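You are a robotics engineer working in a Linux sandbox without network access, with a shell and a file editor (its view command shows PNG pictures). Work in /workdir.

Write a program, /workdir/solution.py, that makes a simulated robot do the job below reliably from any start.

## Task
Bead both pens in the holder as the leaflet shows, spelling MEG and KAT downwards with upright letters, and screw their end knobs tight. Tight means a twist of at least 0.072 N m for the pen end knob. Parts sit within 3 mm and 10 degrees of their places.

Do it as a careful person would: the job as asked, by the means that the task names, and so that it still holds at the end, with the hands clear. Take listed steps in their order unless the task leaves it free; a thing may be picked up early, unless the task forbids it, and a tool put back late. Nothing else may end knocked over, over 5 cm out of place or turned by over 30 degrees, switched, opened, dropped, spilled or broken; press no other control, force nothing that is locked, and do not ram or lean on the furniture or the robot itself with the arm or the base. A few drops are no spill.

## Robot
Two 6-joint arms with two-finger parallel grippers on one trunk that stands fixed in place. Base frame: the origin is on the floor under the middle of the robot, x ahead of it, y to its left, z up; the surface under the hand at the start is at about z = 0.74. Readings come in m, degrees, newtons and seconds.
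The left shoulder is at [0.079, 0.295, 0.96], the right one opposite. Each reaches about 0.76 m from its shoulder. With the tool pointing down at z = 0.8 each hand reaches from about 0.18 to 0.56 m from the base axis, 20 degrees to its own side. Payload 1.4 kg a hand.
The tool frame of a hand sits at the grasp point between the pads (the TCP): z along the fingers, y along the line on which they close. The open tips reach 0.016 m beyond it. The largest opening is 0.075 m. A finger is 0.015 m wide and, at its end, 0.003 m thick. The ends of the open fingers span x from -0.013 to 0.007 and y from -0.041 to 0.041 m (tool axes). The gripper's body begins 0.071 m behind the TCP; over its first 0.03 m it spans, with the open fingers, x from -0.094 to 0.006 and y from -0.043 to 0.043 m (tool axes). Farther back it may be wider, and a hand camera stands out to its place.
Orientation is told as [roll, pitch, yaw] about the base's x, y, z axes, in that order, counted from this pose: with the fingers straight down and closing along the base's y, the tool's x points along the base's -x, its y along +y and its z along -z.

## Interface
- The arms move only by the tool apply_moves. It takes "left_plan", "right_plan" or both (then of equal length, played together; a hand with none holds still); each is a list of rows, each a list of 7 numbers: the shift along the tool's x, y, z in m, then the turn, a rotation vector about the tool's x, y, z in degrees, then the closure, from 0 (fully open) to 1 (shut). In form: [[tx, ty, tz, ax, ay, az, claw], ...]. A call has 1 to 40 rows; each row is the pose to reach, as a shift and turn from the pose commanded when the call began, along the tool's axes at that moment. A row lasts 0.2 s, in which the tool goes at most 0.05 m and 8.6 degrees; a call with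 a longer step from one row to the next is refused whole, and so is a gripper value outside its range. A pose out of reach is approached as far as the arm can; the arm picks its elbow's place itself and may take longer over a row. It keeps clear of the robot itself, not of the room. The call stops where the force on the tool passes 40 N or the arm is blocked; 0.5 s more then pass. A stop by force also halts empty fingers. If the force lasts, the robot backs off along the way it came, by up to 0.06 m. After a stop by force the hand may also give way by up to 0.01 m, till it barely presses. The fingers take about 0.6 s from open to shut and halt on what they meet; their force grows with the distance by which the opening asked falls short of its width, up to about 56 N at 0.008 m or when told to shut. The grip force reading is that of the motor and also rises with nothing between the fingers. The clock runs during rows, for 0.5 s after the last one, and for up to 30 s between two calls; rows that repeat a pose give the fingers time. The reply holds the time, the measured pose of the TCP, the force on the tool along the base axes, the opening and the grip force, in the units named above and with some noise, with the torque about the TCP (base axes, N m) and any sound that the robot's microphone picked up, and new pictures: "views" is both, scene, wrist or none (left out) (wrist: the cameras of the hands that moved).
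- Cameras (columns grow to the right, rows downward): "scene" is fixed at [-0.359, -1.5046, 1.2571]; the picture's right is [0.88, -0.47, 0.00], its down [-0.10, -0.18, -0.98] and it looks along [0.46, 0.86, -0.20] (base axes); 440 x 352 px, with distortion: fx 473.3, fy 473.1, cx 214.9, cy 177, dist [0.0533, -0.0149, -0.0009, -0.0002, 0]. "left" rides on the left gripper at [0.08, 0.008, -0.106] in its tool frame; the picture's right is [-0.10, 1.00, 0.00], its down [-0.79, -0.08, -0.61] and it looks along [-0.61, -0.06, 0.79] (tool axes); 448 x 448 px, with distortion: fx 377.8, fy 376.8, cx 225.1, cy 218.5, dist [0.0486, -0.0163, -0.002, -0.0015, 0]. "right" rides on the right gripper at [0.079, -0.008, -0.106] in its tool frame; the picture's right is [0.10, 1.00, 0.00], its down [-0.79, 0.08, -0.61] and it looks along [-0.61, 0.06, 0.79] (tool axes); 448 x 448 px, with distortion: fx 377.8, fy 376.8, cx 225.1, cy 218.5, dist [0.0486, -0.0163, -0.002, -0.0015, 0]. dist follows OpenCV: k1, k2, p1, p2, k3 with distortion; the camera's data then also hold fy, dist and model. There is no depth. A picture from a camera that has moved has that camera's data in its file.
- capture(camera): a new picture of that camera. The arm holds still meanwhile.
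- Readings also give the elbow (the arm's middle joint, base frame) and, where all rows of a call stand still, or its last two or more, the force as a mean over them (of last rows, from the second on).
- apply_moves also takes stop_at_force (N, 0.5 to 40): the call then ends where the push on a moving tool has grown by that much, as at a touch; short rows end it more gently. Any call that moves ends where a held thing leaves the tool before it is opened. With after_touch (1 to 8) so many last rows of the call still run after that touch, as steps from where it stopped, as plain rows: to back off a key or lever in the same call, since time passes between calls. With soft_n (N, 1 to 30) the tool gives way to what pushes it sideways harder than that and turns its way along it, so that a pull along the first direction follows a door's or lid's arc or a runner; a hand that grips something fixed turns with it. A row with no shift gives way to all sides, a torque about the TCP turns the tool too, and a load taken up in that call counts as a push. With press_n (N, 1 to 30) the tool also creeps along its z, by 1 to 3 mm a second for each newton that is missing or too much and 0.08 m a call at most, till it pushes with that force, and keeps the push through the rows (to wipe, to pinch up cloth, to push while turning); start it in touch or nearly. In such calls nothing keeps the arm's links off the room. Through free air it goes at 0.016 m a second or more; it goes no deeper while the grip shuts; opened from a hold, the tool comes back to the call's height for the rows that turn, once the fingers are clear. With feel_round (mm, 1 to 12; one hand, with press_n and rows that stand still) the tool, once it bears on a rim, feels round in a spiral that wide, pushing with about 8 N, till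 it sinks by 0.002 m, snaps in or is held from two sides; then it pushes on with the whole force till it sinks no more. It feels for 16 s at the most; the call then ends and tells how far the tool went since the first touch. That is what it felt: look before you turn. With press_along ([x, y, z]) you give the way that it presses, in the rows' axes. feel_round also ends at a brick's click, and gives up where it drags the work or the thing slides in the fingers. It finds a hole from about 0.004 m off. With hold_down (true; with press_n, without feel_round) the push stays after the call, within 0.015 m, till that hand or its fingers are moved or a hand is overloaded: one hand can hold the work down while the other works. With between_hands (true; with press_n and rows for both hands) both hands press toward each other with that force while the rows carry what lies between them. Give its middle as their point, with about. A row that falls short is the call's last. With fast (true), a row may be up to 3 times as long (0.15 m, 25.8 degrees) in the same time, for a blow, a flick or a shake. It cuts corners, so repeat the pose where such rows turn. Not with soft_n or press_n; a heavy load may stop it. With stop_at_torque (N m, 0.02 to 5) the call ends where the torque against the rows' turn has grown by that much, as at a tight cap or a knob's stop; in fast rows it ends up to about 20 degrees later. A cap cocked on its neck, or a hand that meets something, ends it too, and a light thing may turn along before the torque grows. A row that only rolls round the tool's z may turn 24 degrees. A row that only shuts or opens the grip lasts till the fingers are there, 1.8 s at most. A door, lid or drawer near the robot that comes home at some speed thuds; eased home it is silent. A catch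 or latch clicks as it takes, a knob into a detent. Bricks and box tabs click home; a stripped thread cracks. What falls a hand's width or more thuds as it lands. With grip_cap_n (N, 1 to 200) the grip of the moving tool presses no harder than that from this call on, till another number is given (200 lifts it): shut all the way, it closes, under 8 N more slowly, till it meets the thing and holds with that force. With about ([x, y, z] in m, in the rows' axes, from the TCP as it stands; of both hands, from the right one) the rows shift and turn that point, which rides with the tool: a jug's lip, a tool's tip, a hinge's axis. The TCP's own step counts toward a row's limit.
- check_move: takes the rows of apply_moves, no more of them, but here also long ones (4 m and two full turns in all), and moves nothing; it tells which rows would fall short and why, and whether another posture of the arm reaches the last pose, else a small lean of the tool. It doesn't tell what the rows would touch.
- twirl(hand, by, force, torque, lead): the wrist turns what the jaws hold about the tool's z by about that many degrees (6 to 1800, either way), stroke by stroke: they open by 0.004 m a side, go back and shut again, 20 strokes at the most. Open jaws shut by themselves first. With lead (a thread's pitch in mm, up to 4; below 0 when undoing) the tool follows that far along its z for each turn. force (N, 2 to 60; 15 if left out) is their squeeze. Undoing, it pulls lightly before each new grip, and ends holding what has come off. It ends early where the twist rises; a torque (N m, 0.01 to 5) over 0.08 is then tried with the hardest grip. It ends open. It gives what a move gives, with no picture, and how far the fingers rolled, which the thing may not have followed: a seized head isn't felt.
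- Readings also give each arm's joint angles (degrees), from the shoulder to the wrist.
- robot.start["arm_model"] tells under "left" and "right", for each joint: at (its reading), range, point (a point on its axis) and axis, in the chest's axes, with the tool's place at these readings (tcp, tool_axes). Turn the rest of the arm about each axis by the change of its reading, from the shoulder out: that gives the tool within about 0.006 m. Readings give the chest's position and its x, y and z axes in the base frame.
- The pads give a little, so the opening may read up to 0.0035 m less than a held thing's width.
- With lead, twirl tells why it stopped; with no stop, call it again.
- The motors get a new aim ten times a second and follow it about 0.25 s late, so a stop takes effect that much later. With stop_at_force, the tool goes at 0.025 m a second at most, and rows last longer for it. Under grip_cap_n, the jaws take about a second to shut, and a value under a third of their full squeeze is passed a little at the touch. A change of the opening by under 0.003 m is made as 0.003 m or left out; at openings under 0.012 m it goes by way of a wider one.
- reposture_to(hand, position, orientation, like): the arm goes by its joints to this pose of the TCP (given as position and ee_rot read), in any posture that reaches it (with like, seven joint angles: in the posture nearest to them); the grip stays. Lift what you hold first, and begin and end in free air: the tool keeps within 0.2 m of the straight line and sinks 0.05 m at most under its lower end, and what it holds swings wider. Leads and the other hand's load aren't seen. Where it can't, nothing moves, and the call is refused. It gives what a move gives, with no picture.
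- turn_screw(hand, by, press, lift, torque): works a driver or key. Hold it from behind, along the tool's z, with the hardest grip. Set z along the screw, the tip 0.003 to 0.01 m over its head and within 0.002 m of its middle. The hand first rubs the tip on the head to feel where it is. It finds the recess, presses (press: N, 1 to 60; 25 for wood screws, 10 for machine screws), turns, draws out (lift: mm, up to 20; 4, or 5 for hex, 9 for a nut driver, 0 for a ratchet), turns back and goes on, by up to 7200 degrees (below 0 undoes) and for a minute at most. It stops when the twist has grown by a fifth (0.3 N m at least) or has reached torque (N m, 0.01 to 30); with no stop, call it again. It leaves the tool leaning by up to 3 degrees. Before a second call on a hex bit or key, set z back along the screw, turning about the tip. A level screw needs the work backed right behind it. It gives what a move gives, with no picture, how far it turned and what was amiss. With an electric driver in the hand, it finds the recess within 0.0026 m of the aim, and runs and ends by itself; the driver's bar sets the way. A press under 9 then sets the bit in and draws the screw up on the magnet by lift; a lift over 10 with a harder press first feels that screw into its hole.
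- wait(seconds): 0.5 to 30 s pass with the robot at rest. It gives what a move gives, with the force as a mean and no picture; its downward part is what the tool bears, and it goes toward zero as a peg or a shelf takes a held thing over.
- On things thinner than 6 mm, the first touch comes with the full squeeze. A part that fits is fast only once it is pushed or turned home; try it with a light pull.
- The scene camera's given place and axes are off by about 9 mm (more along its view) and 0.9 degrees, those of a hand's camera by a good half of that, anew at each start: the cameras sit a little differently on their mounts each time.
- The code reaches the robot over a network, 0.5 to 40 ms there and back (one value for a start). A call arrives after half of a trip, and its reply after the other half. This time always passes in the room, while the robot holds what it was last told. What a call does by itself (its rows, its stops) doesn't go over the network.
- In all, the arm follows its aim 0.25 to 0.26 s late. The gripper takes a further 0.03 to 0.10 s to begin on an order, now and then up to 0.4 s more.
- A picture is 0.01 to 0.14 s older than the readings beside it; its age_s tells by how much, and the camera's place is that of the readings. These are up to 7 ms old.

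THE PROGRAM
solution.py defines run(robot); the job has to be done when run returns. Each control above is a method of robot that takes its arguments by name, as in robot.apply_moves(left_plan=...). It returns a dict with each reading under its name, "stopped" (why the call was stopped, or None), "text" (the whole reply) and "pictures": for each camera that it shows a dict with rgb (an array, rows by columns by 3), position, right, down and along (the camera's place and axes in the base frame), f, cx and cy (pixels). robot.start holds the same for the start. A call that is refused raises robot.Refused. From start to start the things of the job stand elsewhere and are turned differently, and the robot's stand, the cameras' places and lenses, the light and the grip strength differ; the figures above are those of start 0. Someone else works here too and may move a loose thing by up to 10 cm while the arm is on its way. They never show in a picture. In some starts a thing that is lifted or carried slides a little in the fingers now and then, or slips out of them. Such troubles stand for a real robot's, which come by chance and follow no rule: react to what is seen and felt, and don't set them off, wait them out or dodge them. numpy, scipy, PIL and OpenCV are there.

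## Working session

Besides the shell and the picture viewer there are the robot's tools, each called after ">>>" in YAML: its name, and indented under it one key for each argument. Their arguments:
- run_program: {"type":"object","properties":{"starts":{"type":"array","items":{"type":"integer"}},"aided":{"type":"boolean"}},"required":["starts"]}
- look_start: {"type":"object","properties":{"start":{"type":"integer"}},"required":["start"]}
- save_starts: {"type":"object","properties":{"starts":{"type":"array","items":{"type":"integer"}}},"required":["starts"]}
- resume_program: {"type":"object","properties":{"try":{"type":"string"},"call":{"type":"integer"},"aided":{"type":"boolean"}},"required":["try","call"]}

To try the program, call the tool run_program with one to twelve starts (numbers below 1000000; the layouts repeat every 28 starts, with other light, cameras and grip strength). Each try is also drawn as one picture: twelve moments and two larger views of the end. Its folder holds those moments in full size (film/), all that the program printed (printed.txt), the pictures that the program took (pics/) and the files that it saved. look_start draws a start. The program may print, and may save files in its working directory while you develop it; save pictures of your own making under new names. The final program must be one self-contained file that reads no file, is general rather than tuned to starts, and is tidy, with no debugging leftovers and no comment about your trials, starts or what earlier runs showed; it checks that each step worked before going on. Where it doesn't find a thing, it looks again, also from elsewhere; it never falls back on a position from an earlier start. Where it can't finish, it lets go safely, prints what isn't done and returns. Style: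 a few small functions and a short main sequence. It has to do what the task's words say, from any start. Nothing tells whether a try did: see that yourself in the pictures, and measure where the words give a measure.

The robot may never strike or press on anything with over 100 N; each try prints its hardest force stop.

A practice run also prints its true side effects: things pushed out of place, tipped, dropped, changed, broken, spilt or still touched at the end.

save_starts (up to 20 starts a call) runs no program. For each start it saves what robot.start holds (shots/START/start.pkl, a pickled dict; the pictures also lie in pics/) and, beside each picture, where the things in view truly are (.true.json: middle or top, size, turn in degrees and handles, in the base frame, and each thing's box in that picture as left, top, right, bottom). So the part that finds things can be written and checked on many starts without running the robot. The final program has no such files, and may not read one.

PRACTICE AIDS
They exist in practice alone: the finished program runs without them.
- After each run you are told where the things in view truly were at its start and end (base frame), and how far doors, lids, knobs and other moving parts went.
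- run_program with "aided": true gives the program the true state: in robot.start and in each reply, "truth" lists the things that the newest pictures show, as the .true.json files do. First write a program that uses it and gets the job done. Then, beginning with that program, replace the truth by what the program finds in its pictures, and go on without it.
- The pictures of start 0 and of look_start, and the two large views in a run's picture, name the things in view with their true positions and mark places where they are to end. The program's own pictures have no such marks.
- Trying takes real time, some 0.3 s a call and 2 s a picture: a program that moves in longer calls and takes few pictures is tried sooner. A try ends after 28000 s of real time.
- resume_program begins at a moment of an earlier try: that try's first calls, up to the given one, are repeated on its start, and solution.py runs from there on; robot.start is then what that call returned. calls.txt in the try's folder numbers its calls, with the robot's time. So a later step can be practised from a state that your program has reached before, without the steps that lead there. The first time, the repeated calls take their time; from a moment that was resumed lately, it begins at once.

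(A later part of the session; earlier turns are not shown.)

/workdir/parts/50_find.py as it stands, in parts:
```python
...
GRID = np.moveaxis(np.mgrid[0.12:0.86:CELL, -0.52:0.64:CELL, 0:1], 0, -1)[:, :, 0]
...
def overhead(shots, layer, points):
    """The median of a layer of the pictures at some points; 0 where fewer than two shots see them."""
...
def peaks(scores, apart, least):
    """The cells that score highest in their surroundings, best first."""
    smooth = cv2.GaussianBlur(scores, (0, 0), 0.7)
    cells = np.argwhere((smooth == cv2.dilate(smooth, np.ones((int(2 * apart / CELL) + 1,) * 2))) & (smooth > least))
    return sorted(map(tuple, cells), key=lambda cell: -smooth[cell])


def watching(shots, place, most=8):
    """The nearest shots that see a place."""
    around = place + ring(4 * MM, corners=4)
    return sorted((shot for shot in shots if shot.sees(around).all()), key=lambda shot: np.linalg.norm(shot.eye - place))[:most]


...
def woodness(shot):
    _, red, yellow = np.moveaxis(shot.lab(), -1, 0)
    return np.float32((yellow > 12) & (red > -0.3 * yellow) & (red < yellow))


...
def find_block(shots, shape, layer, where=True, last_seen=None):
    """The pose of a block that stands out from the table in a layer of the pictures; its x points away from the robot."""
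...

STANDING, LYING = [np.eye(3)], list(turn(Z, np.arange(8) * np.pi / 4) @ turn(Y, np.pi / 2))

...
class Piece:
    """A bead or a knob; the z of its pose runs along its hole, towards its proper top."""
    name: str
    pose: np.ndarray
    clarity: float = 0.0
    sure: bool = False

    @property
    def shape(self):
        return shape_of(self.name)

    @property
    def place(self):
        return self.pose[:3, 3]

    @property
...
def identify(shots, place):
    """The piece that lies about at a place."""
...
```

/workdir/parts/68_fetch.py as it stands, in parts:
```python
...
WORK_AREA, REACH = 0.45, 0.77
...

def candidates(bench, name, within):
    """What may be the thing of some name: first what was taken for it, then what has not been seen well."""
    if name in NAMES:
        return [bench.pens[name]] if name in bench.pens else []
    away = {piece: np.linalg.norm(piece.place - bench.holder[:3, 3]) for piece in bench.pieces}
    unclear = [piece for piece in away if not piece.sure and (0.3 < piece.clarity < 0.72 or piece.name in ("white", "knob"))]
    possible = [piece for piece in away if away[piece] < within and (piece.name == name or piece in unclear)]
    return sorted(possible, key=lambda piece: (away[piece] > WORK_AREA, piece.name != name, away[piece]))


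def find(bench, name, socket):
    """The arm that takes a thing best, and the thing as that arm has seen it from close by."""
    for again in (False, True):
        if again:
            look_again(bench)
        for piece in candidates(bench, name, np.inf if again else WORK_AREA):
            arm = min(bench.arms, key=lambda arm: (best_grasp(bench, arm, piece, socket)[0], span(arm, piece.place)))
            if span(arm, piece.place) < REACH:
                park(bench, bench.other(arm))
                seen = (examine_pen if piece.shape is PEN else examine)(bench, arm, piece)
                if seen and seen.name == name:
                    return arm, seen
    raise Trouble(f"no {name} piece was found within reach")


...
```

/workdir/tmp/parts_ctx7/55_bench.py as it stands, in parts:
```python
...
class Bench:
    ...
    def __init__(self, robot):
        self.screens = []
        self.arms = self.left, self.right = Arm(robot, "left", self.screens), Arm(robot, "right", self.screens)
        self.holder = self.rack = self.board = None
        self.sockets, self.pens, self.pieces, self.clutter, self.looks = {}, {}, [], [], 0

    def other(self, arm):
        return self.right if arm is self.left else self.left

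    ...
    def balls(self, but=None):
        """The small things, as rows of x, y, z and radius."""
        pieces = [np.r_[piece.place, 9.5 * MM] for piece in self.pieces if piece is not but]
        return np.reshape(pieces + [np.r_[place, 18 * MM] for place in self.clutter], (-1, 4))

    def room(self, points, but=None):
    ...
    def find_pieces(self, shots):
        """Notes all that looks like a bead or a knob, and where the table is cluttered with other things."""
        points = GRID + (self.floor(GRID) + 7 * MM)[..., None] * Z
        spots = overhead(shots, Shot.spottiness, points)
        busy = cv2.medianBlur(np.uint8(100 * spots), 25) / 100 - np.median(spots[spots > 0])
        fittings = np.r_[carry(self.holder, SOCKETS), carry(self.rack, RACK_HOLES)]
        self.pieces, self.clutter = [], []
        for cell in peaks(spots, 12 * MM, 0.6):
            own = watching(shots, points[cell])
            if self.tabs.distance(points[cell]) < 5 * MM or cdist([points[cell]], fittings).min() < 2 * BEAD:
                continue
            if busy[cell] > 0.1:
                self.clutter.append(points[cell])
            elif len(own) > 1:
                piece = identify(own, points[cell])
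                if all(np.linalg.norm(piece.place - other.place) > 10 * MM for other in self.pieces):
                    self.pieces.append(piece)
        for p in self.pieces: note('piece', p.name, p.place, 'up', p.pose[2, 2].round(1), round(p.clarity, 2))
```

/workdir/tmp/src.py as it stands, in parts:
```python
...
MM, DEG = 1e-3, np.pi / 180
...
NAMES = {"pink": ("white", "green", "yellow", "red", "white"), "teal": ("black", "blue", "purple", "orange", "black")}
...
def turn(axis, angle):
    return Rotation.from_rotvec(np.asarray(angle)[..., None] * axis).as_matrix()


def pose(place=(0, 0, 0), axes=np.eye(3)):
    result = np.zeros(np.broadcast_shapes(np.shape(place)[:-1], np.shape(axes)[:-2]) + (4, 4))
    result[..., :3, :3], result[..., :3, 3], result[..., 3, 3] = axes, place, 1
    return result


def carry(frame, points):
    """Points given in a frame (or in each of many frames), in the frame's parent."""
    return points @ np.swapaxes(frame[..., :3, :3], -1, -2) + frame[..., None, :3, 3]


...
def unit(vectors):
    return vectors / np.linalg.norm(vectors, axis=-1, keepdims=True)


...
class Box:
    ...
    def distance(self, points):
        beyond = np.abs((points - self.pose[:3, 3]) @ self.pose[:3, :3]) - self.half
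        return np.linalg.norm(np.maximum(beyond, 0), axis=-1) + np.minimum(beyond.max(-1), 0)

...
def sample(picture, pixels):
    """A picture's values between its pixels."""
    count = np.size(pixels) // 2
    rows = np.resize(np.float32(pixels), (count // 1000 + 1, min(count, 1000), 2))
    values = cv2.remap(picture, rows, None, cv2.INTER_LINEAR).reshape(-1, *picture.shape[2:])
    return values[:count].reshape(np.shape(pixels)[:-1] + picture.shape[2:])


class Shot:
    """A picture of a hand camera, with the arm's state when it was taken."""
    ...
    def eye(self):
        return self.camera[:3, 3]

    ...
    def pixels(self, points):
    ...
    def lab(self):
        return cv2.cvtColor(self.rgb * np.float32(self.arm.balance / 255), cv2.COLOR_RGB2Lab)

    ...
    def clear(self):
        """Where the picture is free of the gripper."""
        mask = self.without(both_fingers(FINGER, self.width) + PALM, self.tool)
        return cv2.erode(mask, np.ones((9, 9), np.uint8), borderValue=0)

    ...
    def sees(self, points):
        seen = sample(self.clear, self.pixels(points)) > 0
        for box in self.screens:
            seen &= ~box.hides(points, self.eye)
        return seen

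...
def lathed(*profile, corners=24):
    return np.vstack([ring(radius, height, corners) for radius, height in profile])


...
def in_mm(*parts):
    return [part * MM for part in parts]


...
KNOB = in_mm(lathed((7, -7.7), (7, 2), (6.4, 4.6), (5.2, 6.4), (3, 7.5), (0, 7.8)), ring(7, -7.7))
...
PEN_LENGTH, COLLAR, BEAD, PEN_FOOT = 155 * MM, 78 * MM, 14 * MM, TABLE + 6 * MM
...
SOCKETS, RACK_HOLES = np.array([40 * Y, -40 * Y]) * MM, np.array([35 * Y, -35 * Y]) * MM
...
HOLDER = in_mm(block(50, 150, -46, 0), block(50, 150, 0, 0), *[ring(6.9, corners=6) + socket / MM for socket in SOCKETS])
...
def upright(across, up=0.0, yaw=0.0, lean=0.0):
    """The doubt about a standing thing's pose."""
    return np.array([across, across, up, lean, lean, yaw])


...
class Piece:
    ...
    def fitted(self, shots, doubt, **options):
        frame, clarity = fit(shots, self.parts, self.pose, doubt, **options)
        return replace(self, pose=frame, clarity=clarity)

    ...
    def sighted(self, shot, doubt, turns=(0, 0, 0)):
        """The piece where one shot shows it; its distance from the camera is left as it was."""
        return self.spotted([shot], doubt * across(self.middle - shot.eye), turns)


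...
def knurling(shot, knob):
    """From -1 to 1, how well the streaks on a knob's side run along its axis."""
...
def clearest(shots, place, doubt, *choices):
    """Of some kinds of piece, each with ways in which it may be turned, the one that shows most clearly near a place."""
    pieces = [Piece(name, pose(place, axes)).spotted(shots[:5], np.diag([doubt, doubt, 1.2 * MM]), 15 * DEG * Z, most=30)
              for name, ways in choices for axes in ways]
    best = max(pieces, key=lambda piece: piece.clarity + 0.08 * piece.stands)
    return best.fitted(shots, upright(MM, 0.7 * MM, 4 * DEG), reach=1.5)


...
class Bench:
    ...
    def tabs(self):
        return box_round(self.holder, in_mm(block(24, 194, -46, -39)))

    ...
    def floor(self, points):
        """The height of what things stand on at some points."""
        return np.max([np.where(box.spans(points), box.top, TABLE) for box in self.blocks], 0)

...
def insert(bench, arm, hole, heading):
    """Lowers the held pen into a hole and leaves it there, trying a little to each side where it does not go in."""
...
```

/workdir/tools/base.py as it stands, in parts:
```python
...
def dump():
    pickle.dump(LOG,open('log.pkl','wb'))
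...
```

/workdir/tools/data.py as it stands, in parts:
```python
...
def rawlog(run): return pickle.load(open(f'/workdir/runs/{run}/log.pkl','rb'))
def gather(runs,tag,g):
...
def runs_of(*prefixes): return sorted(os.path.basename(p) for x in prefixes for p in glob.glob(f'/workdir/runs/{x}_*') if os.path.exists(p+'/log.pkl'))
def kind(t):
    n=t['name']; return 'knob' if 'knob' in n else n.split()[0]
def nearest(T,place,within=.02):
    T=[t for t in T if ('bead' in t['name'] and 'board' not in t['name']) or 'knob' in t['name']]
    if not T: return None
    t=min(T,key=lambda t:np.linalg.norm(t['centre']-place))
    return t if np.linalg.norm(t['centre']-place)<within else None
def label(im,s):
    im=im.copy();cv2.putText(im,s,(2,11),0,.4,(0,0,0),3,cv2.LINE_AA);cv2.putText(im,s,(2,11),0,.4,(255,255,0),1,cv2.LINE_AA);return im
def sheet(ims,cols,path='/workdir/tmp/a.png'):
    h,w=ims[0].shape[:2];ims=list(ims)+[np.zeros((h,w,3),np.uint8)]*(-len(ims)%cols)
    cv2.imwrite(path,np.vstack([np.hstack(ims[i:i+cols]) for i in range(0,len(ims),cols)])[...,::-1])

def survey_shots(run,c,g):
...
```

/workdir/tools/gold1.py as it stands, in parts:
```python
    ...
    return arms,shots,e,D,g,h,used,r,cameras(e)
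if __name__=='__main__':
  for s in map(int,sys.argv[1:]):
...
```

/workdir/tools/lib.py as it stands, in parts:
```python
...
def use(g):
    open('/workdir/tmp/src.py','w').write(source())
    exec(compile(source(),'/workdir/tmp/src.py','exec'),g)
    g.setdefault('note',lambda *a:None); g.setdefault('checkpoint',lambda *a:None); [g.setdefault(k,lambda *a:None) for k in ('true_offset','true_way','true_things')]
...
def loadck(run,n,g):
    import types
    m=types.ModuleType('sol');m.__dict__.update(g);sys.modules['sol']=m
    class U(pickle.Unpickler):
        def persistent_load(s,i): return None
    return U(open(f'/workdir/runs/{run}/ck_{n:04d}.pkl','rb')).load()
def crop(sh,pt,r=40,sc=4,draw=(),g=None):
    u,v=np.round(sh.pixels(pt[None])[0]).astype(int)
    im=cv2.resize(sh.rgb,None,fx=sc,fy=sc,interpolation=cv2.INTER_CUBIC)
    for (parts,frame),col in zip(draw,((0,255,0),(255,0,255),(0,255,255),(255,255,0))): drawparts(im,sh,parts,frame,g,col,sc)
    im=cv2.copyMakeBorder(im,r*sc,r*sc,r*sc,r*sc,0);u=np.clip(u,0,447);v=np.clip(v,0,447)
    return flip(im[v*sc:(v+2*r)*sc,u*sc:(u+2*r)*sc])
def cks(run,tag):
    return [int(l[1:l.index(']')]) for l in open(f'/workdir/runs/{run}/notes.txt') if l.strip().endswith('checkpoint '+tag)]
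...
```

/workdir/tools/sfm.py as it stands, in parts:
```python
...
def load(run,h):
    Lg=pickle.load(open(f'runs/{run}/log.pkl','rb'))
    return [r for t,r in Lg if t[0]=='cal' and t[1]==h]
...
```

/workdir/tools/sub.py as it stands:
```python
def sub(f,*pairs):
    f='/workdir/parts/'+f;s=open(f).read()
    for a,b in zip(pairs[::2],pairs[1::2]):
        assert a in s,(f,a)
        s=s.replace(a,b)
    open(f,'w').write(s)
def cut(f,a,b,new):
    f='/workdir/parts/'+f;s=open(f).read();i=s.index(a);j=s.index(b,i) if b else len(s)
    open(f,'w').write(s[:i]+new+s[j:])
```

View /workdir/tmp/a.png

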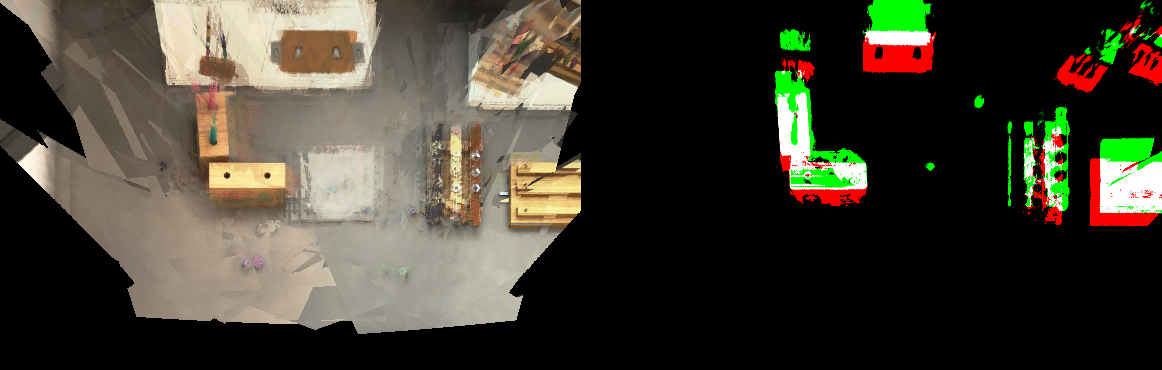

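```bash
cd /workdir && cat > tools/t93.py <<'E'
import sys,time; sys.path.insert(0,'/workdir/tools')
from data import *
use(globals())
b,shots=pickle.load(open('/workdir/tmp/s119.pkl','rb'))
pts=np.array([.5066,.1456,.788])+np.array(list(product([-.015,0,.015],[-.06,-.015,0,.015,.06],[0])))
print([a.balance for a in b.arms])
for s in shots:
    if s.sees(pts).all(): print(s.arm.name,np.median(sample(s.rgb,s.pixels(pts)),0),np.median(sample(s.lab(),s.pixels(pts)),0).round())
E
python3 tools/t93.py
```

```text
[array([0.9026, 0.9934, 1.1286]), array([0.9619, 0.9816, 1.0621])]
```

```bash
cd /workdir && sed -i 's/if s.sees(pts).all(): print(s.arm.name,/if s.sees(pts).mean()>.6: print(s.arm.name,/' tools/t93.py && sed -i 's/^b,shots=/b,shots=/' tools/t93.py && sed -i 's/^print(\[a.bal/b.screens.clear();print([a.bal/' tools/t93.py && python3 tools/t93.py
```

```text
[array([0.9026, 0.9934, 1.1286]), array([0.9619, 0.9816, 1.0621])]
left [254. 241. 172.] [ 93. -11.  21.]
left [248. 227. 161.] [88. -8. 20.]
left [235. 190. 118.] [77.  0. 30.]
left [255. 243. 165.] [ 93. -13.  26.]
left [255. 240. 157.] [ 92. -12.  27.]
right [227. 181. 119.] [75.  8. 32.]
```

```bash
cd /workdir && cat > tools/ed.py <<'E'
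from sub import *
sub('50_find.py','''    return np.float32((yellow > 12) & (red > -0.3 * yellow) & (red < yellow))''','''    glaring = shot.rgb[..., 0] > 245
    return np.float32((yellow > 12) & (glaring | (red > -0.3 * yellow)) & (red < yellow))''')
E
(cd tools && python3 ed.py); cat > tools/t94.py <<'E'
"""peak scores of the holder, and the busy peaks, in all recorded surveys"""
import sys,time; sys.path.insert(0,'/workdir/tools')
from data import *
use(globals())
N=[]
def note(*a): N.append(a)
def surveys(*pre):
    for run in runs_of(*pre):
        log=rawlog(run)
        for tag in('survey','again'):
            for c in cks(run,tag):
                try:
                    f=c-1 if tag=='survey' and not os.path.exists(f'/workdir/runs/{run}/ck_{c:04d}.pkl') else c
                    b,shots=survey_shots(run,f,globals())
                except Exception as e: print(run,c,'skip',repr(e)[:50]); continue
                T=list({(t['name'],tuple(np.round(t['centre'],2))):t for n,k,r in log[max(c-70,0):c+1] for t in r.get('truth',[])}.values())
                yield run,c,b,shots,T
if __name__=='__main__':
  for run,c,b,shots,T in surveys(*sys.argv[1:]):
    N.clear();scr=list(b.screens);b.screens.clear()
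    try: find_block(shots,HOLDER,woodness)
    except Trouble: pass
    b.screens+=scr
    points = GRID + (b.floor(GRID) + 7 * MM)[..., None] * Z
    spots = overhead(shots, Shot.spottiness, points)
    busy = cv2.medianBlur(np.uint8(100 * spots), 25) / 100 - np.median(spots[spots > 0])
    fittings = np.r_[carry(b.holder, SOCKETS), carry(b.rack, RACK_HOLES)];real=[];fake=[]
    for cell in peaks(spots, 12 * MM, 0.6):
        if b.tabs.distance(points[cell]) < 5 * MM or cdist([points[cell]], fittings).min() < 2 * BEAD: continue
        t=nearest(T,points[cell],.02)
        if t: real.append(round(float(busy[cell]),2))
        if busy[cell]>.1 or (t and busy[cell]>.06):
            own=watching(shots,points[cell])
            if len(own)>1:
                p=identify(own,points[cell]); fake.append(f"{'REAL ' if t else ''}{p.name}:{p.clarity:.2f}/{busy[cell]:.2f}" if t or p.clarity>.45 else '')
    print(run,c,np.array(N[0][-1][1:]),'real busy',sorted(real)[-3:],len(fake),' '.join(f for f in fake if f),flush=True)
E
(python3 tools/t94.py 028 > tmp/t94a.txt 2>&1 &); timeout 560 python3 tools/t94.py 027 > tmp/t94b.txt 2>&1; cat tmp/t94a.txt tmp/t94b.txt
```

```text
028_start113 64 [0.86 0.2  0.14] real busy [0.02, 0.03, 0.05] 23 white:0.73/0.30 white:0.56/0.24 white:0.71/0.18 white:0.61/0.19 white:0.66/0.15 white:0.59/0.11 white:0.56/0.15 knob:0.78/0.15 white:0.69/0.25 white:0.56/0.13 knob:0.47/0.15
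028_start113 214 [0.88 0.3  0.3 ] real busy [0.03, 0.04, 0.06] 24 white:0.66/0.16 white:0.56/0.31 white:0.55/0.19 knob:0.53/0.15 white:0.59/0.19 white:0.69/0.27 white:0.55/0.11 white:0.52/0.31 knob:0.58/0.42 white:0.59/0.24 knob:0.48/0.11 white:0.53/0.24
028_start114 64 [0.87 0.23 0.15] real busy [0.02, 0.02, 0.03] 24 white:0.65/0.23 white:0.59/0.31 white:0.58/0.16 white:0.60/0.17 white:0.59/0.32 white:0.53/0.43 white:0.66/0.31 white:0.46/0.29 knob:0.59/0.12 knob:0.54/0.12 knob:0.47/0.13
028_start114 343 [0.88 0.34 0.23] real busy [0.02, 0.03, 0.04] 23 white:0.52/0.23 white:0.49/0.53 white:0.57/0.26 yellow:0.46/0.32 white:0.46/0.42 knob:0.54/0.21 knob:0.54/0.36 white:0.56/0.44 knob:0.45/0.13 knob:0.48/0.20
028_start117 64 [0.87 0.21 0.24] real busy [0.07, 0.07, 0.08] 35 white:0.59/0.33 white:0.55/0.46 white:0.58/0.23 white:0.58/0.23 white:0.55/0.50 REAL blue:0.78/0.07 REAL green:0.77/0.07 white:0.50/0.33 white:0.50/0.49 REAL white:0.71/0.08 white:0.50/0.42 yellow:0.46/0.37 white:0.46/0.43 knob:0.49/0.26 orange:0.47/0.28 knob:0.57/0.28 knob:0.59/0.19 white:0.51/0.42
028_start117 274 [0.87 0.19 0.24] real busy [0.08, 0.1, 0.15] 27 white:0.51/0.24 white:0.46/0.26 knob:0.62/0.37 white:0.55/0.43 REAL green:0.77/0.10 white:0.58/0.46 knob:0.51/0.26 REAL blue:0.77/0.08 white:0.52/0.35 white:0.46/0.49 knob:0.53/0.44 white:0.47/0.30 REAL white:0.62/0.15 white:0.46/0.52 knob:0.59/0.21 knob:0.48/0.19 knob:0.58/0.44
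028_start117 423 [0.87 0.27 0.34] real busy [0.09, 0.11, 0.16] 29 white:0.54/0.46 REAL green:0.75/0.11 REAL blue:0.71/0.09 knob:0.56/0.56 white:0.49/0.38 knob:0.56/0.46 white:0.46/0.36 knob:0.60/0.31 white:0.46/0.45 REAL white:0.61/0.16 knob:0.55/0.58 knob:0.54/0.26 knob:0.48/0.32 white:0.50/0.47
028_start117 532 [0.87 0.22 0.25] real busy [0.07, 0.08, 0.08] 31 white:0.54/0.43 white:0.59/0.34 white:0.54/0.25 white:0.60/0.25 white:0.53/0.34 knob:0.62/0.45 knob:0.55/0.11 REAL green:0.78/0.08 REAL blue:0.76/0.07 REAL pink:0.69/0.06 yellow:0.47/0.44 white:0.56/0.49 yellow:0.48/0.40 knob:0.53/0.41 knob:0.52/0.26 knob:0.51/0.30 REAL white:0.75/0.08 knob:0.47/0.21 knob:0.58/0.17
027_start67 64 [0.89 0.55 0.31] real busy [0.06, 0.07, 0.1] 30 white:0.70/0.23 REAL orange:0.79/0.07 white:0.59/0.29 white:0.46/0.11 REAL black:0.75/0.10 white:0.56/0.24 white:0.52/0.30 white:0.56/0.24 yellow:0.47/0.25 knob:0.56/0.40 knob:0.46/0.19 white:0.55/0.28 knob:0.46/0.27 REAL knob:0.44/0.06
027_start67 620 [0.68 0.39 0.53] real busy [0.02, 0.05, 0.06] 37 knob:0.59/0.15 yellow:0.45/0.49 orange:0.46/0.30 orange:0.45/0.29 white:0.52/0.40 REAL knob:0.43/0.06 white:0.45/0.41
027_start67 706 [0.68 0.45 0.63] real busy [0.02, 0.06, 0.06] 33 yellow:0.46/0.53 white:0.47/0.47 white:0.57/0.33 knob:0.60/0.19 yellow:0.45/0.36 REAL knob:0.57/0.06 knob:0.46/0.52 knob:0.46/0.48 knob:0.46/0.38 white:0.48/0.52 REAL knob:0.45/0.06 orange:0.47/0.37 knob:0.46/0.40
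027_start67 792 [0.7 0.4 0.6] real busy [0.03, 0.05, 0.06] 31 white:0.75/0.23 white:0.45/0.12 white:0.58/0.31 white:0.64/0.23 white:0.61/0.25 white:0.47/0.29 white:0.53/0.30 yellow:0.46/0.29 knob:0.53/0.41 REAL knob:0.45/0.06 white:0.48/0.27
027_start67 872 [0.68 0.4  0.52] real busy [0.02, 0.04, 0.06] 39 knob:0.65/0.14 yellow:0.48/0.31 knob:0.57/0.41 knob:0.54/0.31 orange:0.51/0.31 REAL knob:0.43/0.06 white:0.48/0.43 white:0.45/0.30 white:0.46/0.36
027_start79 64 [0.86 0.24 0.27] real busy [-0.0, 0.01, 0.02] 22 white:0.65/0.25 white:0.57/0.48 white:0.59/0.27 white:0.57/0.39 white:0.55/0.21 white:0.61/0.27 white:0.54/0.28 white:0.50/0.23 white:0.53/0.13 white:0.58/0.33 white:0.58/0.29 white:0.58/0.37
027_start79 419 [0.67 0.33 0.4 ] real busy [0.01, 0.04] 23 white:0.54/0.39 white:0.52/0.39 white:0.52/0.32 knob:0.57/0.46 white:0.48/0.29 white:0.50/0.25
```

```bash
cd /workdir && pkill -f t94.py; cat > tools/t95.py <<'E'
"""cache the spottiness maps of all recorded surveys"""
import sys; sys.path.insert(0,'/workdir/tools')
from t94 import *
os.makedirs('/workdir/tmp/spots',exist_ok=True)
import t94
for run,c,b,shots,T in t94.surveys(*sys.argv[1:]):
    f=f'/workdir/tmp/spots/{run}_{c}.pkl'
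    if os.path.exists(f): continue
    points = GRID + (b.floor(GRID) + 7 * MM)[..., None] * Z
    spots = overhead(shots, Shot.spottiness, points)
    fittings = np.r_[carry(b.holder, SOCKETS), carry(b.rack, RACK_HOLES)];P=[]
    for cell in peaks(spots, 12 * MM, 0.6):
        if b.tabs.distance(points[cell]) < 5 * MM or cdist([points[cell]], fittings).min() < 2 * BEAD: continue
        t=nearest(T,points[cell],.025)
        P.append((cell,kind(t) if t else None,points[cell]))
    rgb=np.dstack([overhead(shots,lambda s:np.float32(s.rgb[...,k]*s.arm.balance[k]),points) for k in range(3)])
    pickle.dump((spots,rgb.astype(np.float16),P,b.holder),open(f,'wb'))
E
(python3 tools/t95.py 028 024 > tmp/t95a.txt 2>&1 &); timeout 570 python3 tools/t95.py 026 027 > tmp/t95b.txt 2>&1; ls tmp/spots | wc -l; cat tmp/t95?.txt | tail
```

```text
57
```

```bash
cd /workdir && cat > tools/t96.py <<'E'
import sys; sys.path.insert(0,'/workdir/tools')
from data import *
from scipy.ndimage import percentile_filter
R=[]
yy,xx=np.mgrid[-15:16,-15:16];rr=np.hypot(xx,yy)*2
for f in sorted(glob.glob('/workdir/tmp/spots/*.pkl')):
    spots,rgb,P,H=pickle.load(open(f,'rb'));rgb=np.float32(rgb)
    m=np.median(spots[spots>0]);busy=cv2.medianBlur(np.uint8(100*spots),25)/100-m
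    pad=np.pad(spots,15);lab=cv2.cvtColor(np.clip(rgb/255,0,1),cv2.COLOR_RGB2Lab);padl=np.pad(lab,((15,15),(15,15),(0,0)))
    for cell,k,pt in P:
        w=pad[cell[0]:cell[0]+31,cell[1]:cell[1]+31]-m;l=padl[cell[0]:cell[0]+31,cell[1]:cell[1]+31]
        ring=(rr>14)&(rr<22);ring2=(rr>12)&(rr<17)
        R.append((os.path.basename(f)[:-4],k,pt,busy[cell],np.median(w[ring]),np.percentile(w[ring],25),np.percentile(w[rr<25],25),np.median(np.linalg.norm(l[ring2]-np.median(l[ring2],0),axis=1)),np.linalg.norm(np.median(l[ring2],0)[1:]),spots[cell]-m))
real=np.array([r[1] is not None for r in R]);V=np.array([r[3:] for r in R])
print(real.sum(),(~real).sum(),len(set(r[0] for r in R)))
for j,n in enumerate(['busy','ring med','ring p25','disc p25','ring colour spread','ring chroma']):
    top=np.sort(V[real,j])[::-1]
    print(n,'real top',top[[0,1,2,4,8,16]].round(3),'fakes under those',[(V[~real,j]<=t).sum() for t in top[[0,1,2,4,8,16]]])
for r in sorted([r for r in R if r[1]],key=lambda r:-r[3])[:14]: print(r[0],r[1],r[2].round(2),np.round(r[3:],2))
print('weakest',[(r[0],r[1],round(float(r[-1]),2)) for r in sorted([r for r in R if r[1]],key=lambda r:r[-1])[:5]])
E
python3 tools/t96.py
```

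```text
663 1654 59
busy real top [0.192 0.16  0.154 0.127 0.104 0.087] fakes under those [np.int64(492), np.int64(354), np.int64(329), np.int64(213), np.int64(146), np.int64(118)]
ring med real top [0.232 0.161 0.16  0.136 0.125 0.093] fakes under those [np.int64(838), np.int64(489), np.int64(486), np.int64(391), np.int64(337), np.int64(226)]
ring p25 real top [0.15  0.1   0.085 0.072 0.065 0.054] fakes under those [np.int64(1001), np.int64(758), np.int64(689), np.int64(623), np.int64(572), np.int64(508)]
disc p25 real top [0.143 0.102 0.082 0.071 0.068 0.057] fakes under those [np.int64(831), np.int64(632), np.int64(534), np.int64(481), np.int64(455), np.int64(390)]
ring colour spread real top [17.245 16.956 14.579 14.101 12.744 11.265] fakes under those [np.int64(1230), np.int64(1209), np.int64(1014), np.int64(975), np.int64(849), np.int64(662)]
ring chroma real top [12.215 10.83  10.643  9.963  8.464  7.544] fakes under those [np.int64(852), np.int64(775), np.int64(767), np.int64(728), np.int64(662), np.int64(630)]
028_start118_453 blue [ 0.54 -0.34  0.75] [ 0.19  0.23  0.15  0.14 11.23  9.59  1.42]
028_start117_423 white [ 0.59 -0.29  0.75] [0.16 0.16 0.09 0.08 9.77 1.57 0.91]
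028_start117_274 white [ 0.59 -0.29  0.75] [0.15 0.16 0.1  0.1  9.96 1.6  0.98]
024_start33_228 white [ 0.59 -0.29  0.75] [0.14 0.14 0.07 0.08 8.83 2.07 0.77]
028_start118_185 orange [ 0.41 -0.25  0.75] [ 0.13  0.12  0.06  0.06 14.03  3.7   1.6 ]
028_start118_453 orange [ 0.41 -0.25  0.75] [ 0.12  0.13  0.05  0.04 14.54  4.59  1.37]
028_start118_185 knob [ 0.44 -0.26  0.75] [0.12 0.11 0.05 0.06 4.64 8.46 1.07]
028_start117_423 green [ 0.6  -0.21  0.75] [0.11 0.13 0.04 0.07 8.47 3.36 1.12]
028_start117_274 green [ 0.61 -0.21  0.75] [0.1  0.13 0.05 0.06 9.64 2.39 1.22]
027_start67_64 black [ 0.62 -0.01  0.75] [0.1  0.14 0.07 0.07 7.64 3.55 1.15]
027_start84_492 knob [ 0.5  -0.16  0.75] [0.1  0.11 0.06 0.07 5.15 8.86 1.08]
028_start118_185 blue [ 0.54 -0.34  0.75] [0.1  0.12 0.05 0.06 9.26 6.95 1.32]
024_start33_163 white [ 0.59 -0.29  0.75] [0.09 0.08 0.03 0.04 7.83 1.29 1.05]
024_start33_228 blue [ 0.61 -0.24  0.75] [0.09 0.1  0.07 0.06 8.49 4.59 1.19]
weakest [('026_start66_64', 'knob', 0.6), ('027_start94_64', 'knob', 0.61), ('027_start88_64', 'black', 0.62), ('027_start94_967', 'knob', 0.64), ('024_start36_708', 'knob', 0.64)]
```

```bash
cd /workdir && cat > tools/ed.py <<'E'
from sub import *
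sub('50_find.py','''    sure: bool = False
''','''    sure: bool = False
    crowded: bool = False
''','''STANDING, LYING =''','''PALE = ("white", "knob")
STANDING, LYING =''')
sub('55_bench.py','self.sockets, self.pens, self.pieces, self.clutter, self.looks = {}, {}, [], [], 0','self.sockets, self.pens, self.pieces, self.looks = {}, {}, [], 0',
'''        pieces = [np.r_[piece.place, 9.5 * MM] for piece in self.pieces if piece is not but]
        return np.reshape(pieces + [np.r_[place, 18 * MM] for place in self.clutter], (-1, 4))
''','''        return np.reshape([np.r_[piece.place, (18 if piece.crowded else 9.5) * MM] for piece in self.pieces if piece is not but], (-1, 4))
''',
'''"""Notes all that looks like a bead or a knob, and where the table is cluttered with other things."""''','''"""Notes all that looks like a bead or a knob; amid many edges it is more likely a part of something else."""''',
'self.pieces, self.clutter = [], []','self.pieces = []',
'''            if self.tabs.distance(points[cell]) < 5 * MM or cdist([points[cell]], fittings).min() < 2 * BEAD:
                continue
            if busy[cell] > 0.1:
                self.clutter.append(points[cell])
            elif len(own) > 1:
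                piece = identify(own, points[cell])
                if all(np.linalg.norm(piece.place - other.place) > 10 * MM for other in self.pieces):
                    self.pieces.append(piece)
''','''            if len(own) < 2 or self.tabs.distance(points[cell]) < 5 * MM or cdist([points[cell]], fittings).min() < 2 * BEAD:
                continue
            piece = identify(own, points[cell]) if busy[cell] < 0.25 else Piece("other", pose(points[cell]))
            piece.crowded = busy[cell] > 0.1 and (piece.clarity < 0.6 or piece.name in PALE)
            if all(np.linalg.norm(piece.place - other.place) > 10 * MM for other in self.pieces):
                self.pieces.append(piece)
''',"for p in self.pieces: note('piece', p.name,","for p in [p for p in self.pieces if p.name != 'other']: note('piece', 'crowded' * int(p.crowded), p.name,")
cut('68_fetch.py','def candidates(','def find(','''def candidates(bench, name, everywhere):
    """What may be the thing of some name: first what was taken for it, then what has not been seen well, then odd ones."""
    if name in NAMES:
        return [bench.pens[name]] if name in bench.pens else []
    away = {piece: np.linalg.norm(piece.place - bench.holder[:3, 3]) for piece in bench.pieces}
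    unclear = [piece for piece in away if not (piece.sure or piece.crowded) and (0.3 < piece.clarity < 0.72 or piece.name in PALE)]
    odd = [piece for piece in away if piece.crowded or away[piece] > WORK_AREA]
    possible = [piece for piece in away if (everywhere or piece not in odd) and (piece.name == name or piece in unclear)]
    return sorted(possible, key=lambda piece: (piece in odd, piece.name != name, away[piece]))


''')
sub('68_fetch.py','candidates(bench, name, np.inf if again else WORK_AREA)','candidates(bench, name, again)')
E
(cd tools && python3 ed.py); cat > tools/t97.py <<'E'
import sys,time; sys.path.insert(0,'/workdir/tools')
from data import *
use(globals())
D=gather(runs_of('028'),'close',globals());ims=[]
for run,c,(shots,piece,seen),T in D:
    if isinstance(piece,Pen): continue
    t=nearest(T,seen.place,.02)
    if t and kind(t)=='knob' and t['tilt']>20:
        ims+=[label(crop(s,seen.place,22,4),f"{run[-3:]}:{c} {t['tilt']:.0f} {seen.name} {seen.clarity:.2f}") for s in shots]
print(len(ims));sheet(ims,9)
E
python3 tools/t97.py
```

```text
42
```

View /workdir/tmp/a.png

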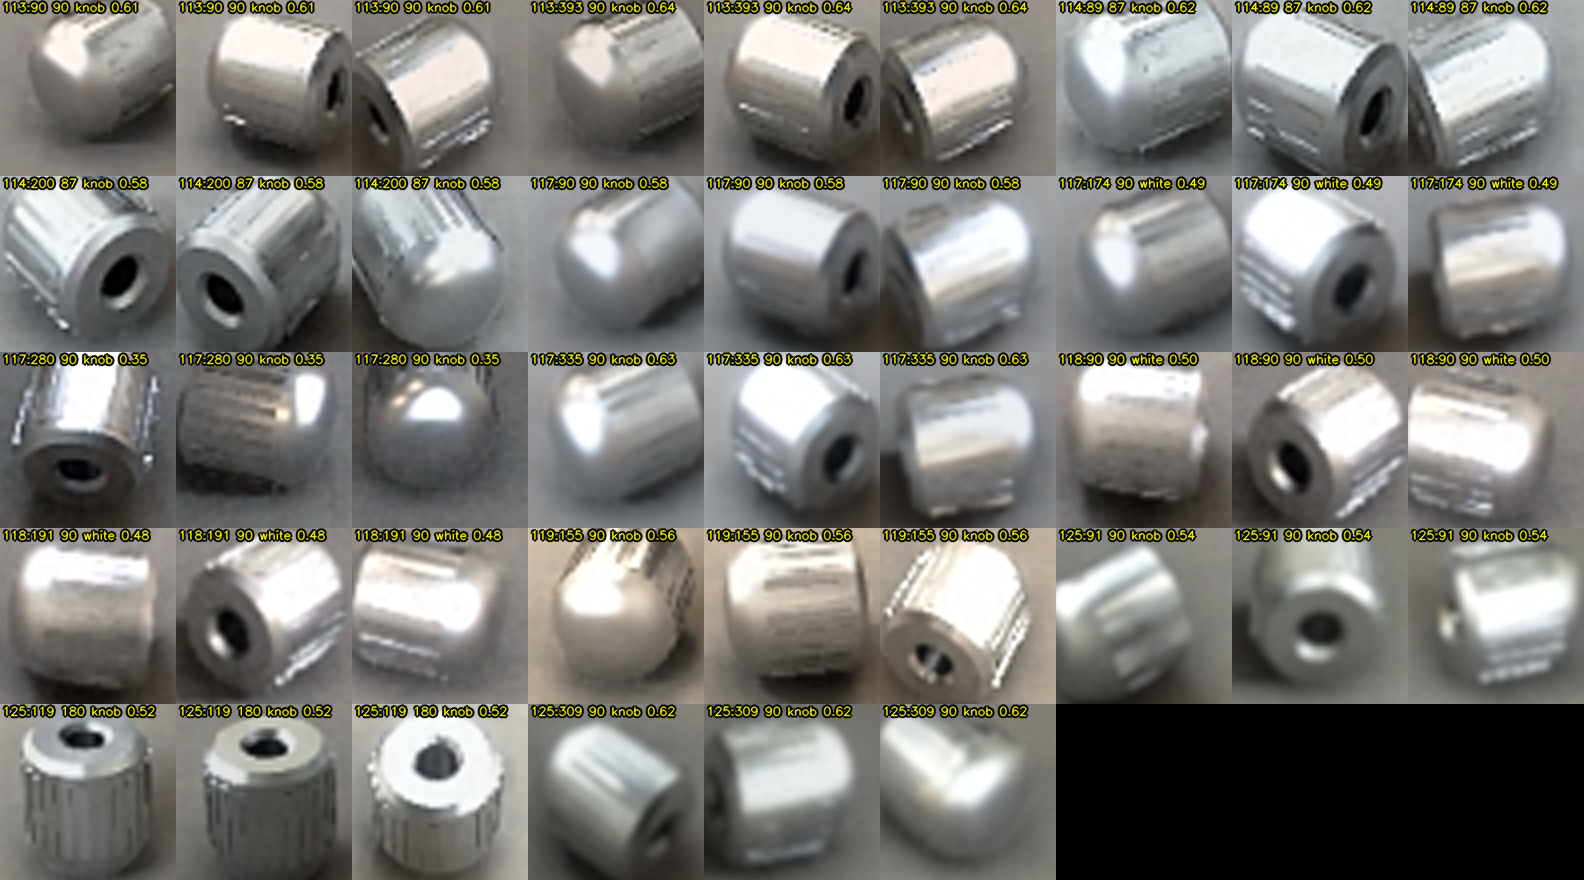

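```bash
cd /workdir && cat > tools/t98.py <<'E'
"""features of white and knob hypotheses on close views"""
import sys,time; sys.path.insert(0,'/workdir/tools')
from data import *
use(globals())
KNOB[:]=in_mm(lathed((6, -7.7), (7, -6.7), (7, 2), (6.4, 4.6), (5.2, 6.4), (3, 7.5), (0, 7.8)), ring(6, -7.7), ring(2.2, -7.7))
def bore(shot,knob):
    facing=-unit(shot.eye-knob.place)@knob.pose[:3,2]
    if facing<.2: return 0,0
    k=knob.sighted(shot,.7*MM)
    inner,outer=(sample(shot.grey,shot.pixels(carry(k.pose,ring(r*MM,-7.7*MM)))).astype(float) for r in (1,4.3))
    return facing,1-np.mean(inner)/(np.median(outer)+5)
out=[];done=set()
for run in runs_of(*sys.argv[2:]):
  for run,c,(shots,piece,seen),T in gather([run],'close',globals()):
    if isinstance(piece,Pen): continue
    t=nearest(T,seen.place,.025)
    if not t or kind(t) not in PALE: continue
    key=(run,kind(t),tuple(np.round(t['centre'],2)),round(t['tilt']/45),round(t['yaw']/20))
    if key in done: continue
    done.add(key)
    place=np.r_[piece.place[:2],t['centre'][2]-.001]
    cubes = ("red", turn(Z, np.array([0, 30, 60]) * DEG))
    place = clearest(shots, place, 6 * MM, cubes, ("white", STANDING), ("knob", STANDING)).place
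    white=clearest(shots, place, 1.5 * MM, ("white", STANDING + LYING[:4]))
    K=[]
    for axes in STANDING+[turn(Y,np.pi)]+LYING:
        k=clearest(shots, place, 1.5 * MM, ("knob", [axes]))
        K.append(dict(axis=k.pose[:3,2],place=k.place,clarity=k.clarity,knurl=[knurling(s,k) for s in shots],bore=[bore(s,k) for s in shots]))
    out.append(dict(run=run,c=c,kind=kind(t),t=t,white=white.clarity,wstands=white.stands,K=K))
pickle.dump(out,open(sys.argv[1],'wb'));print(len(out))
E
(python3 tools/t98.py tmp/k98a.pkl 028 024 > tmp/t98a.txt 2>&1 &); timeout 570 python3 tools/t98.py tmp/k98b.pkl 026 027 025; sleep 5; cat tmp/t98a.txt
```

```text
45
```

```bash
cd /workdir && sleep 60; cat tmp/t98a.txt; cat > tools/t99.py <<'E'
import sys; sys.path.insert(0,'/workdir/tools')
from data import *
O=pickle.load(open('/workdir/tmp/k98a.pkl','rb'))+pickle.load(open('/workdir/tmp/k98b.pkl','rb'))
def hole(k): return sum(f*(d-.3) for f,d in k['bore'])
def score(k): return k['clarity']+.3*np.mean(k['knurl'])+.3*hole(k)
rows=[]
for o in O:
    K=sorted(o['K'],key=score)[::-1];b=K[0];t=o['t']
    other=max([k for k in K if k['axis']@b['axis']<.7],key=score)
    rows.append((o['kind'],round(t['tilt']/90),o['white']-score(b),f"{o['run'][-3:]}:{o['c']} {o['kind']} tilt {t['tilt']:.0f} white {o['white']:.2f} | knob {score(b):.2f} = {b['clarity']:.2f} kn {np.mean(b['knurl']):.2f} hole {hole(b):.2f} up {b['axis'][2]:.0f} | next {score(other):.2f} cos {other['axis']@b['axis']:.1f}"))
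for kind_ in('knob','white'):
  for tl in(0,1,2):
    r=sorted([x for x in rows if x[:2]==(kind_,tl)],key=lambda x:x[2]*(-1 if kind_=='knob' else 1))
    print(kind_,tl,len(r)); print('\n'.join('   '+x[3] for x in r[:(20 if tl else 7)]))
print([x[3] for x in rows if x[:2]==('knob',0) and 'up 1' not in x[3]])
E
python3 tools/t99.py
```

```text
63
knob 0 45
   125:70 knob tilt 0 white 0.36 | knob 0.46 = 0.45 kn 0.03 hole 0.00 up 1 | next 0.34 cos -1.0
   113:220 knob tilt 0 white 0.30 | knob 0.40 = 0.37 kn 0.10 hole 0.00 up 1 | next 0.29 cos 0.0
   125:333 knob tilt 0 white 0.31 | knob 0.43 = 0.44 kn 0.05 hole -0.11 up -1 | next 0.42 cos -1.0
   t59:174 knob tilt 0 white 0.37 | knob 0.51 = 0.47 kn 0.13 hole 0.00 up 1 | next 0.34 cos -1.0
   t57:155 knob tilt 0 white 0.34 | knob 0.48 = 0.45 kn 0.09 hole 0.00 up 1 | next 0.39 cos 0.0
   t82:841 knob tilt 0 white 0.32 | knob 0.48 = 0.44 kn 0.12 hole 0.00 up 1 | next 0.40 cos -1.0
   118:314 knob tilt 0 white 0.42 | knob 0.60 = 0.53 kn 0.21 hole 0.00 up 1 | next 0.35 cos 0.0
knob 1 11
   119:155 knob tilt 90 white 0.35 | knob 0.56 = 0.41 kn 0.46 hole 0.03 up 0 | next 0.42 cos -0.3
   125:91 knob tilt 90 white 0.30 | knob 0.56 = 0.41 kn 0.47 hole 0.04 up 0 | next 0.45 cos -0.9
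   118:90 knob tilt 90 white 0.50 | knob 0.78 = 0.53 kn 0.45 hole 0.40 up 0 | next 0.69 cos -1.0
   117:174 knob tilt 90 white 0.49 | knob 0.78 = 0.51 kn 0.50 hole 0.37 up 0 | next 0.63 cos -1.0
   125:309 knob tilt 90 white 0.30 | knob 0.59 = 0.44 kn 0.47 hole 0.03 up 0 | next 0.42 cos -1.0
   117:90 knob tilt 90 white 0.35 | knob 0.69 = 0.47 kn 0.51 hole 0.22 up 0 | next 0.43 cos -1.0
   114:89 knob tilt 87 white 0.39 | knob 0.74 = 0.51 kn 0.46 hole 0.31 up 0 | next 0.49 cos -0.9
   t57:149 knob tilt 90 white 0.30 | knob 0.68 = 0.44 kn 0.48 hole 0.31 up 0 | next 0.35 cos -1.0
   113:393 knob tilt 90 white 0.33 | knob 0.75 = 0.50 kn 0.52 hole 0.33 up 0 | next 0.45 cos -0.8
   113:90 knob tilt 90 white 0.32 | knob 0.76 = 0.48 kn 0.54 hole 0.39 up 0 | next 0.45 cos -1.0
   114:200 knob tilt 87 white 0.29 | knob 0.80 = 0.43 kn 0.38 hole 0.87 up 0 | next 0.45 cos -1.0
knob 2 1
   125:119 knob tilt 180 white 0.41 | knob 0.73 = 0.55 kn 0.09 hole 0.50 up -1 | next 0.51 cos -1.0
white 0 46
   t81:123 white tilt 0 white 0.56 | knob 0.68 = 0.61 kn 0.26 hole 0.00 up 0 | next 0.62 cos -0.7
   t84:122 white tilt 0 white 0.66 | knob 0.71 = 0.61 kn 0.33 hole 0.00 up 0 | next 0.66 cos -0.5
   t66:154 white tilt 0 white 0.16 | knob 0.20 = 0.15 kn 0.16 hole 0.00 up 0 | next 0.18 cos -0.2
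   t94:539 white tilt 0 white 0.52 | knob 0.54 = 0.43 kn 0.47 hole -0.11 up 0 | next 0.53 cos -0.8
   t79:913 white tilt 0 white 0.50 | knob 0.53 = 0.48 kn 0.34 hole -0.21 up 0 | next 0.47 cos -1.0
   t59:148 white tilt 0 white 0.78 | knob 0.79 = 0.73 kn 0.29 hole -0.09 up 0 | next 0.73 cos -0.0
   117:429 white tilt 0 white 0.85 | knob 0.87 = 0.69 kn 0.03 hole 0.57 up -1 | next 0.76 cos -1.0
white 1 3
   125:374 white tilt 90 white 0.77 | knob 0.79 = 0.66 kn 0.22 hole 0.23 up 0 | next 0.67 cos -1.0
   119:267 white tilt 90 white 0.71 | knob 0.61 = 0.58 kn 0.12 hole 0.00 up 0 | next 0.47 cos -0.1
   113:470 white tilt 90 white 0.73 | knob 0.61 = 0.57 kn 0.11 hole 0.00 up 0 | next 0.60 cos -1.0
white 2 2
   113:489 white tilt 180 white 0.73 | knob 0.68 = 0.64 kn 0.14 hole 0.00 up 0 | next 0.49 cos -0.0
   119:296 white tilt 180 white 0.75 | knob 0.60 = 0.57 kn 0.10 hole 0.00 up 0 | next 0.53 cos -0.0
['125:333 knob tilt 0 white 0.31 | knob 0.43 = 0.44 kn 0.05 hole -0.11 up -1 | next 0.42 cos -1.0']
```

```bash
cd /workdir && cat > tools/t100.py <<'E'
import sys,time; sys.path.insert(0,'/workdir/tools')
from data import *
use(globals())
O=pickle.load(open('/workdir/tmp/k98a.pkl','rb'))+pickle.load(open('/workdir/tmp/k98b.pkl','rb'))
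O=[o for o in O if o['kind']=='knob'];print({k:v for k,v in O[0]['t'].items() if k!='box'})
O=[o for o in O if 20<o['t']['tilt']<120]+[o for o in O if o['t']['tilt']<20][::4]
def score(k): return k['clarity']+.3*np.mean(k['knurl'])+.3*sum(f*(d-.3) for f,d in k['bore'])+.05*(k['axis'][2]>.9)
D=[]
for o in O:
    shots=loadck(o['run'],o['c'],globals())[0];k=max(o['K'],key=score);a=k['axis']
    D.append((shots,pose(k['place'],np.eye(3) if a[2]>.9 else turn(Z,np.arctan2(a[1],a[0]))@turn(Y,np.pi/2))))
def model(L,cyl,r,ch,p,hole):
    dome=[(r*np.cos(t)**p,cyl+(L/2-cyl)*np.sin(t)**p) for t in np.linspace(0,np.pi/2-.001,6)]
    return in_mm(lathed((r-ch,-L/2),(r,-L/2+ch),*dome),ring(r-ch,-L/2),ring(hole,-L/2))
def ev(*a):
    KNOB[:]=model(*a)
    c=np.array([Piece('knob',f).fitted(s,upright(MM,.7*MM,4*DEG),reach=1.5).clarity for s,f in D]);ly=np.array([f[2,2]<.5 for s,f in D])
    print(a,c[ly].mean().round(3),c[~ly].mean().round(3),flush=True)
base=[15.5,2,7,1,1,2.2];ev(*base)
for j,vals in enumerate([(15,16,16.6),(0,1,3,4),(6.8,7.2),(.5,1.4),(.8,1.2),(1.9,2.5)]):
    for v in vals: a=list(base);a[j]=v;ev(*a)
E
python3 tools/t100.py
```

```text
{'name': 'pen end knob', 'centre': [0.503, -0.048, 0.756], 'size': [0.014, 0.014, 0.016], 'yaw': 90.0, 'tilt': 0, 'foot_top_z': [0.748, 0.763]}
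(15.5, 2, 7, 1, 1, 2.2) 0.462 0.507
(15, 2, 7, 1, 1, 2.2) 0.456 0.486
(16, 2, 7, 1, 1, 2.2) 0.459 0.517
(16.6, 2, 7, 1, 1, 2.2) 0.447 0.524
(15.5, 0, 7, 1, 1, 2.2) 0.446 0.476
(15.5, 1, 7, 1, 1, 2.2) 0.457 0.496
(15.5, 3, 7, 1, 1, 2.2) 0.459 0.517
(15.5, 4, 7, 1, 1, 2.2) 0.456 0.517
(15.5, 2, 6.8, 1, 1, 2.2) 0.458 0.478
(15.5, 2, 7.2, 1, 1, 2.2) 0.461 0.523
(15.5, 2, 7, 0.5, 1, 2.2) 0.457 0.518
(15.5, 2, 7, 1.4, 1, 2.2) 0.457 0.49
(15.5, 2, 7, 1, 0.8, 2.2) 0.458 0.521
(15.5, 2, 7, 1, 1.2, 2.2) 0.452 0.476
(15.5, 2, 7, 1, 1, 1.9) 0.458 0.507
(15.5, 2, 7, 1, 1, 2.5) 0.46 0.507
```

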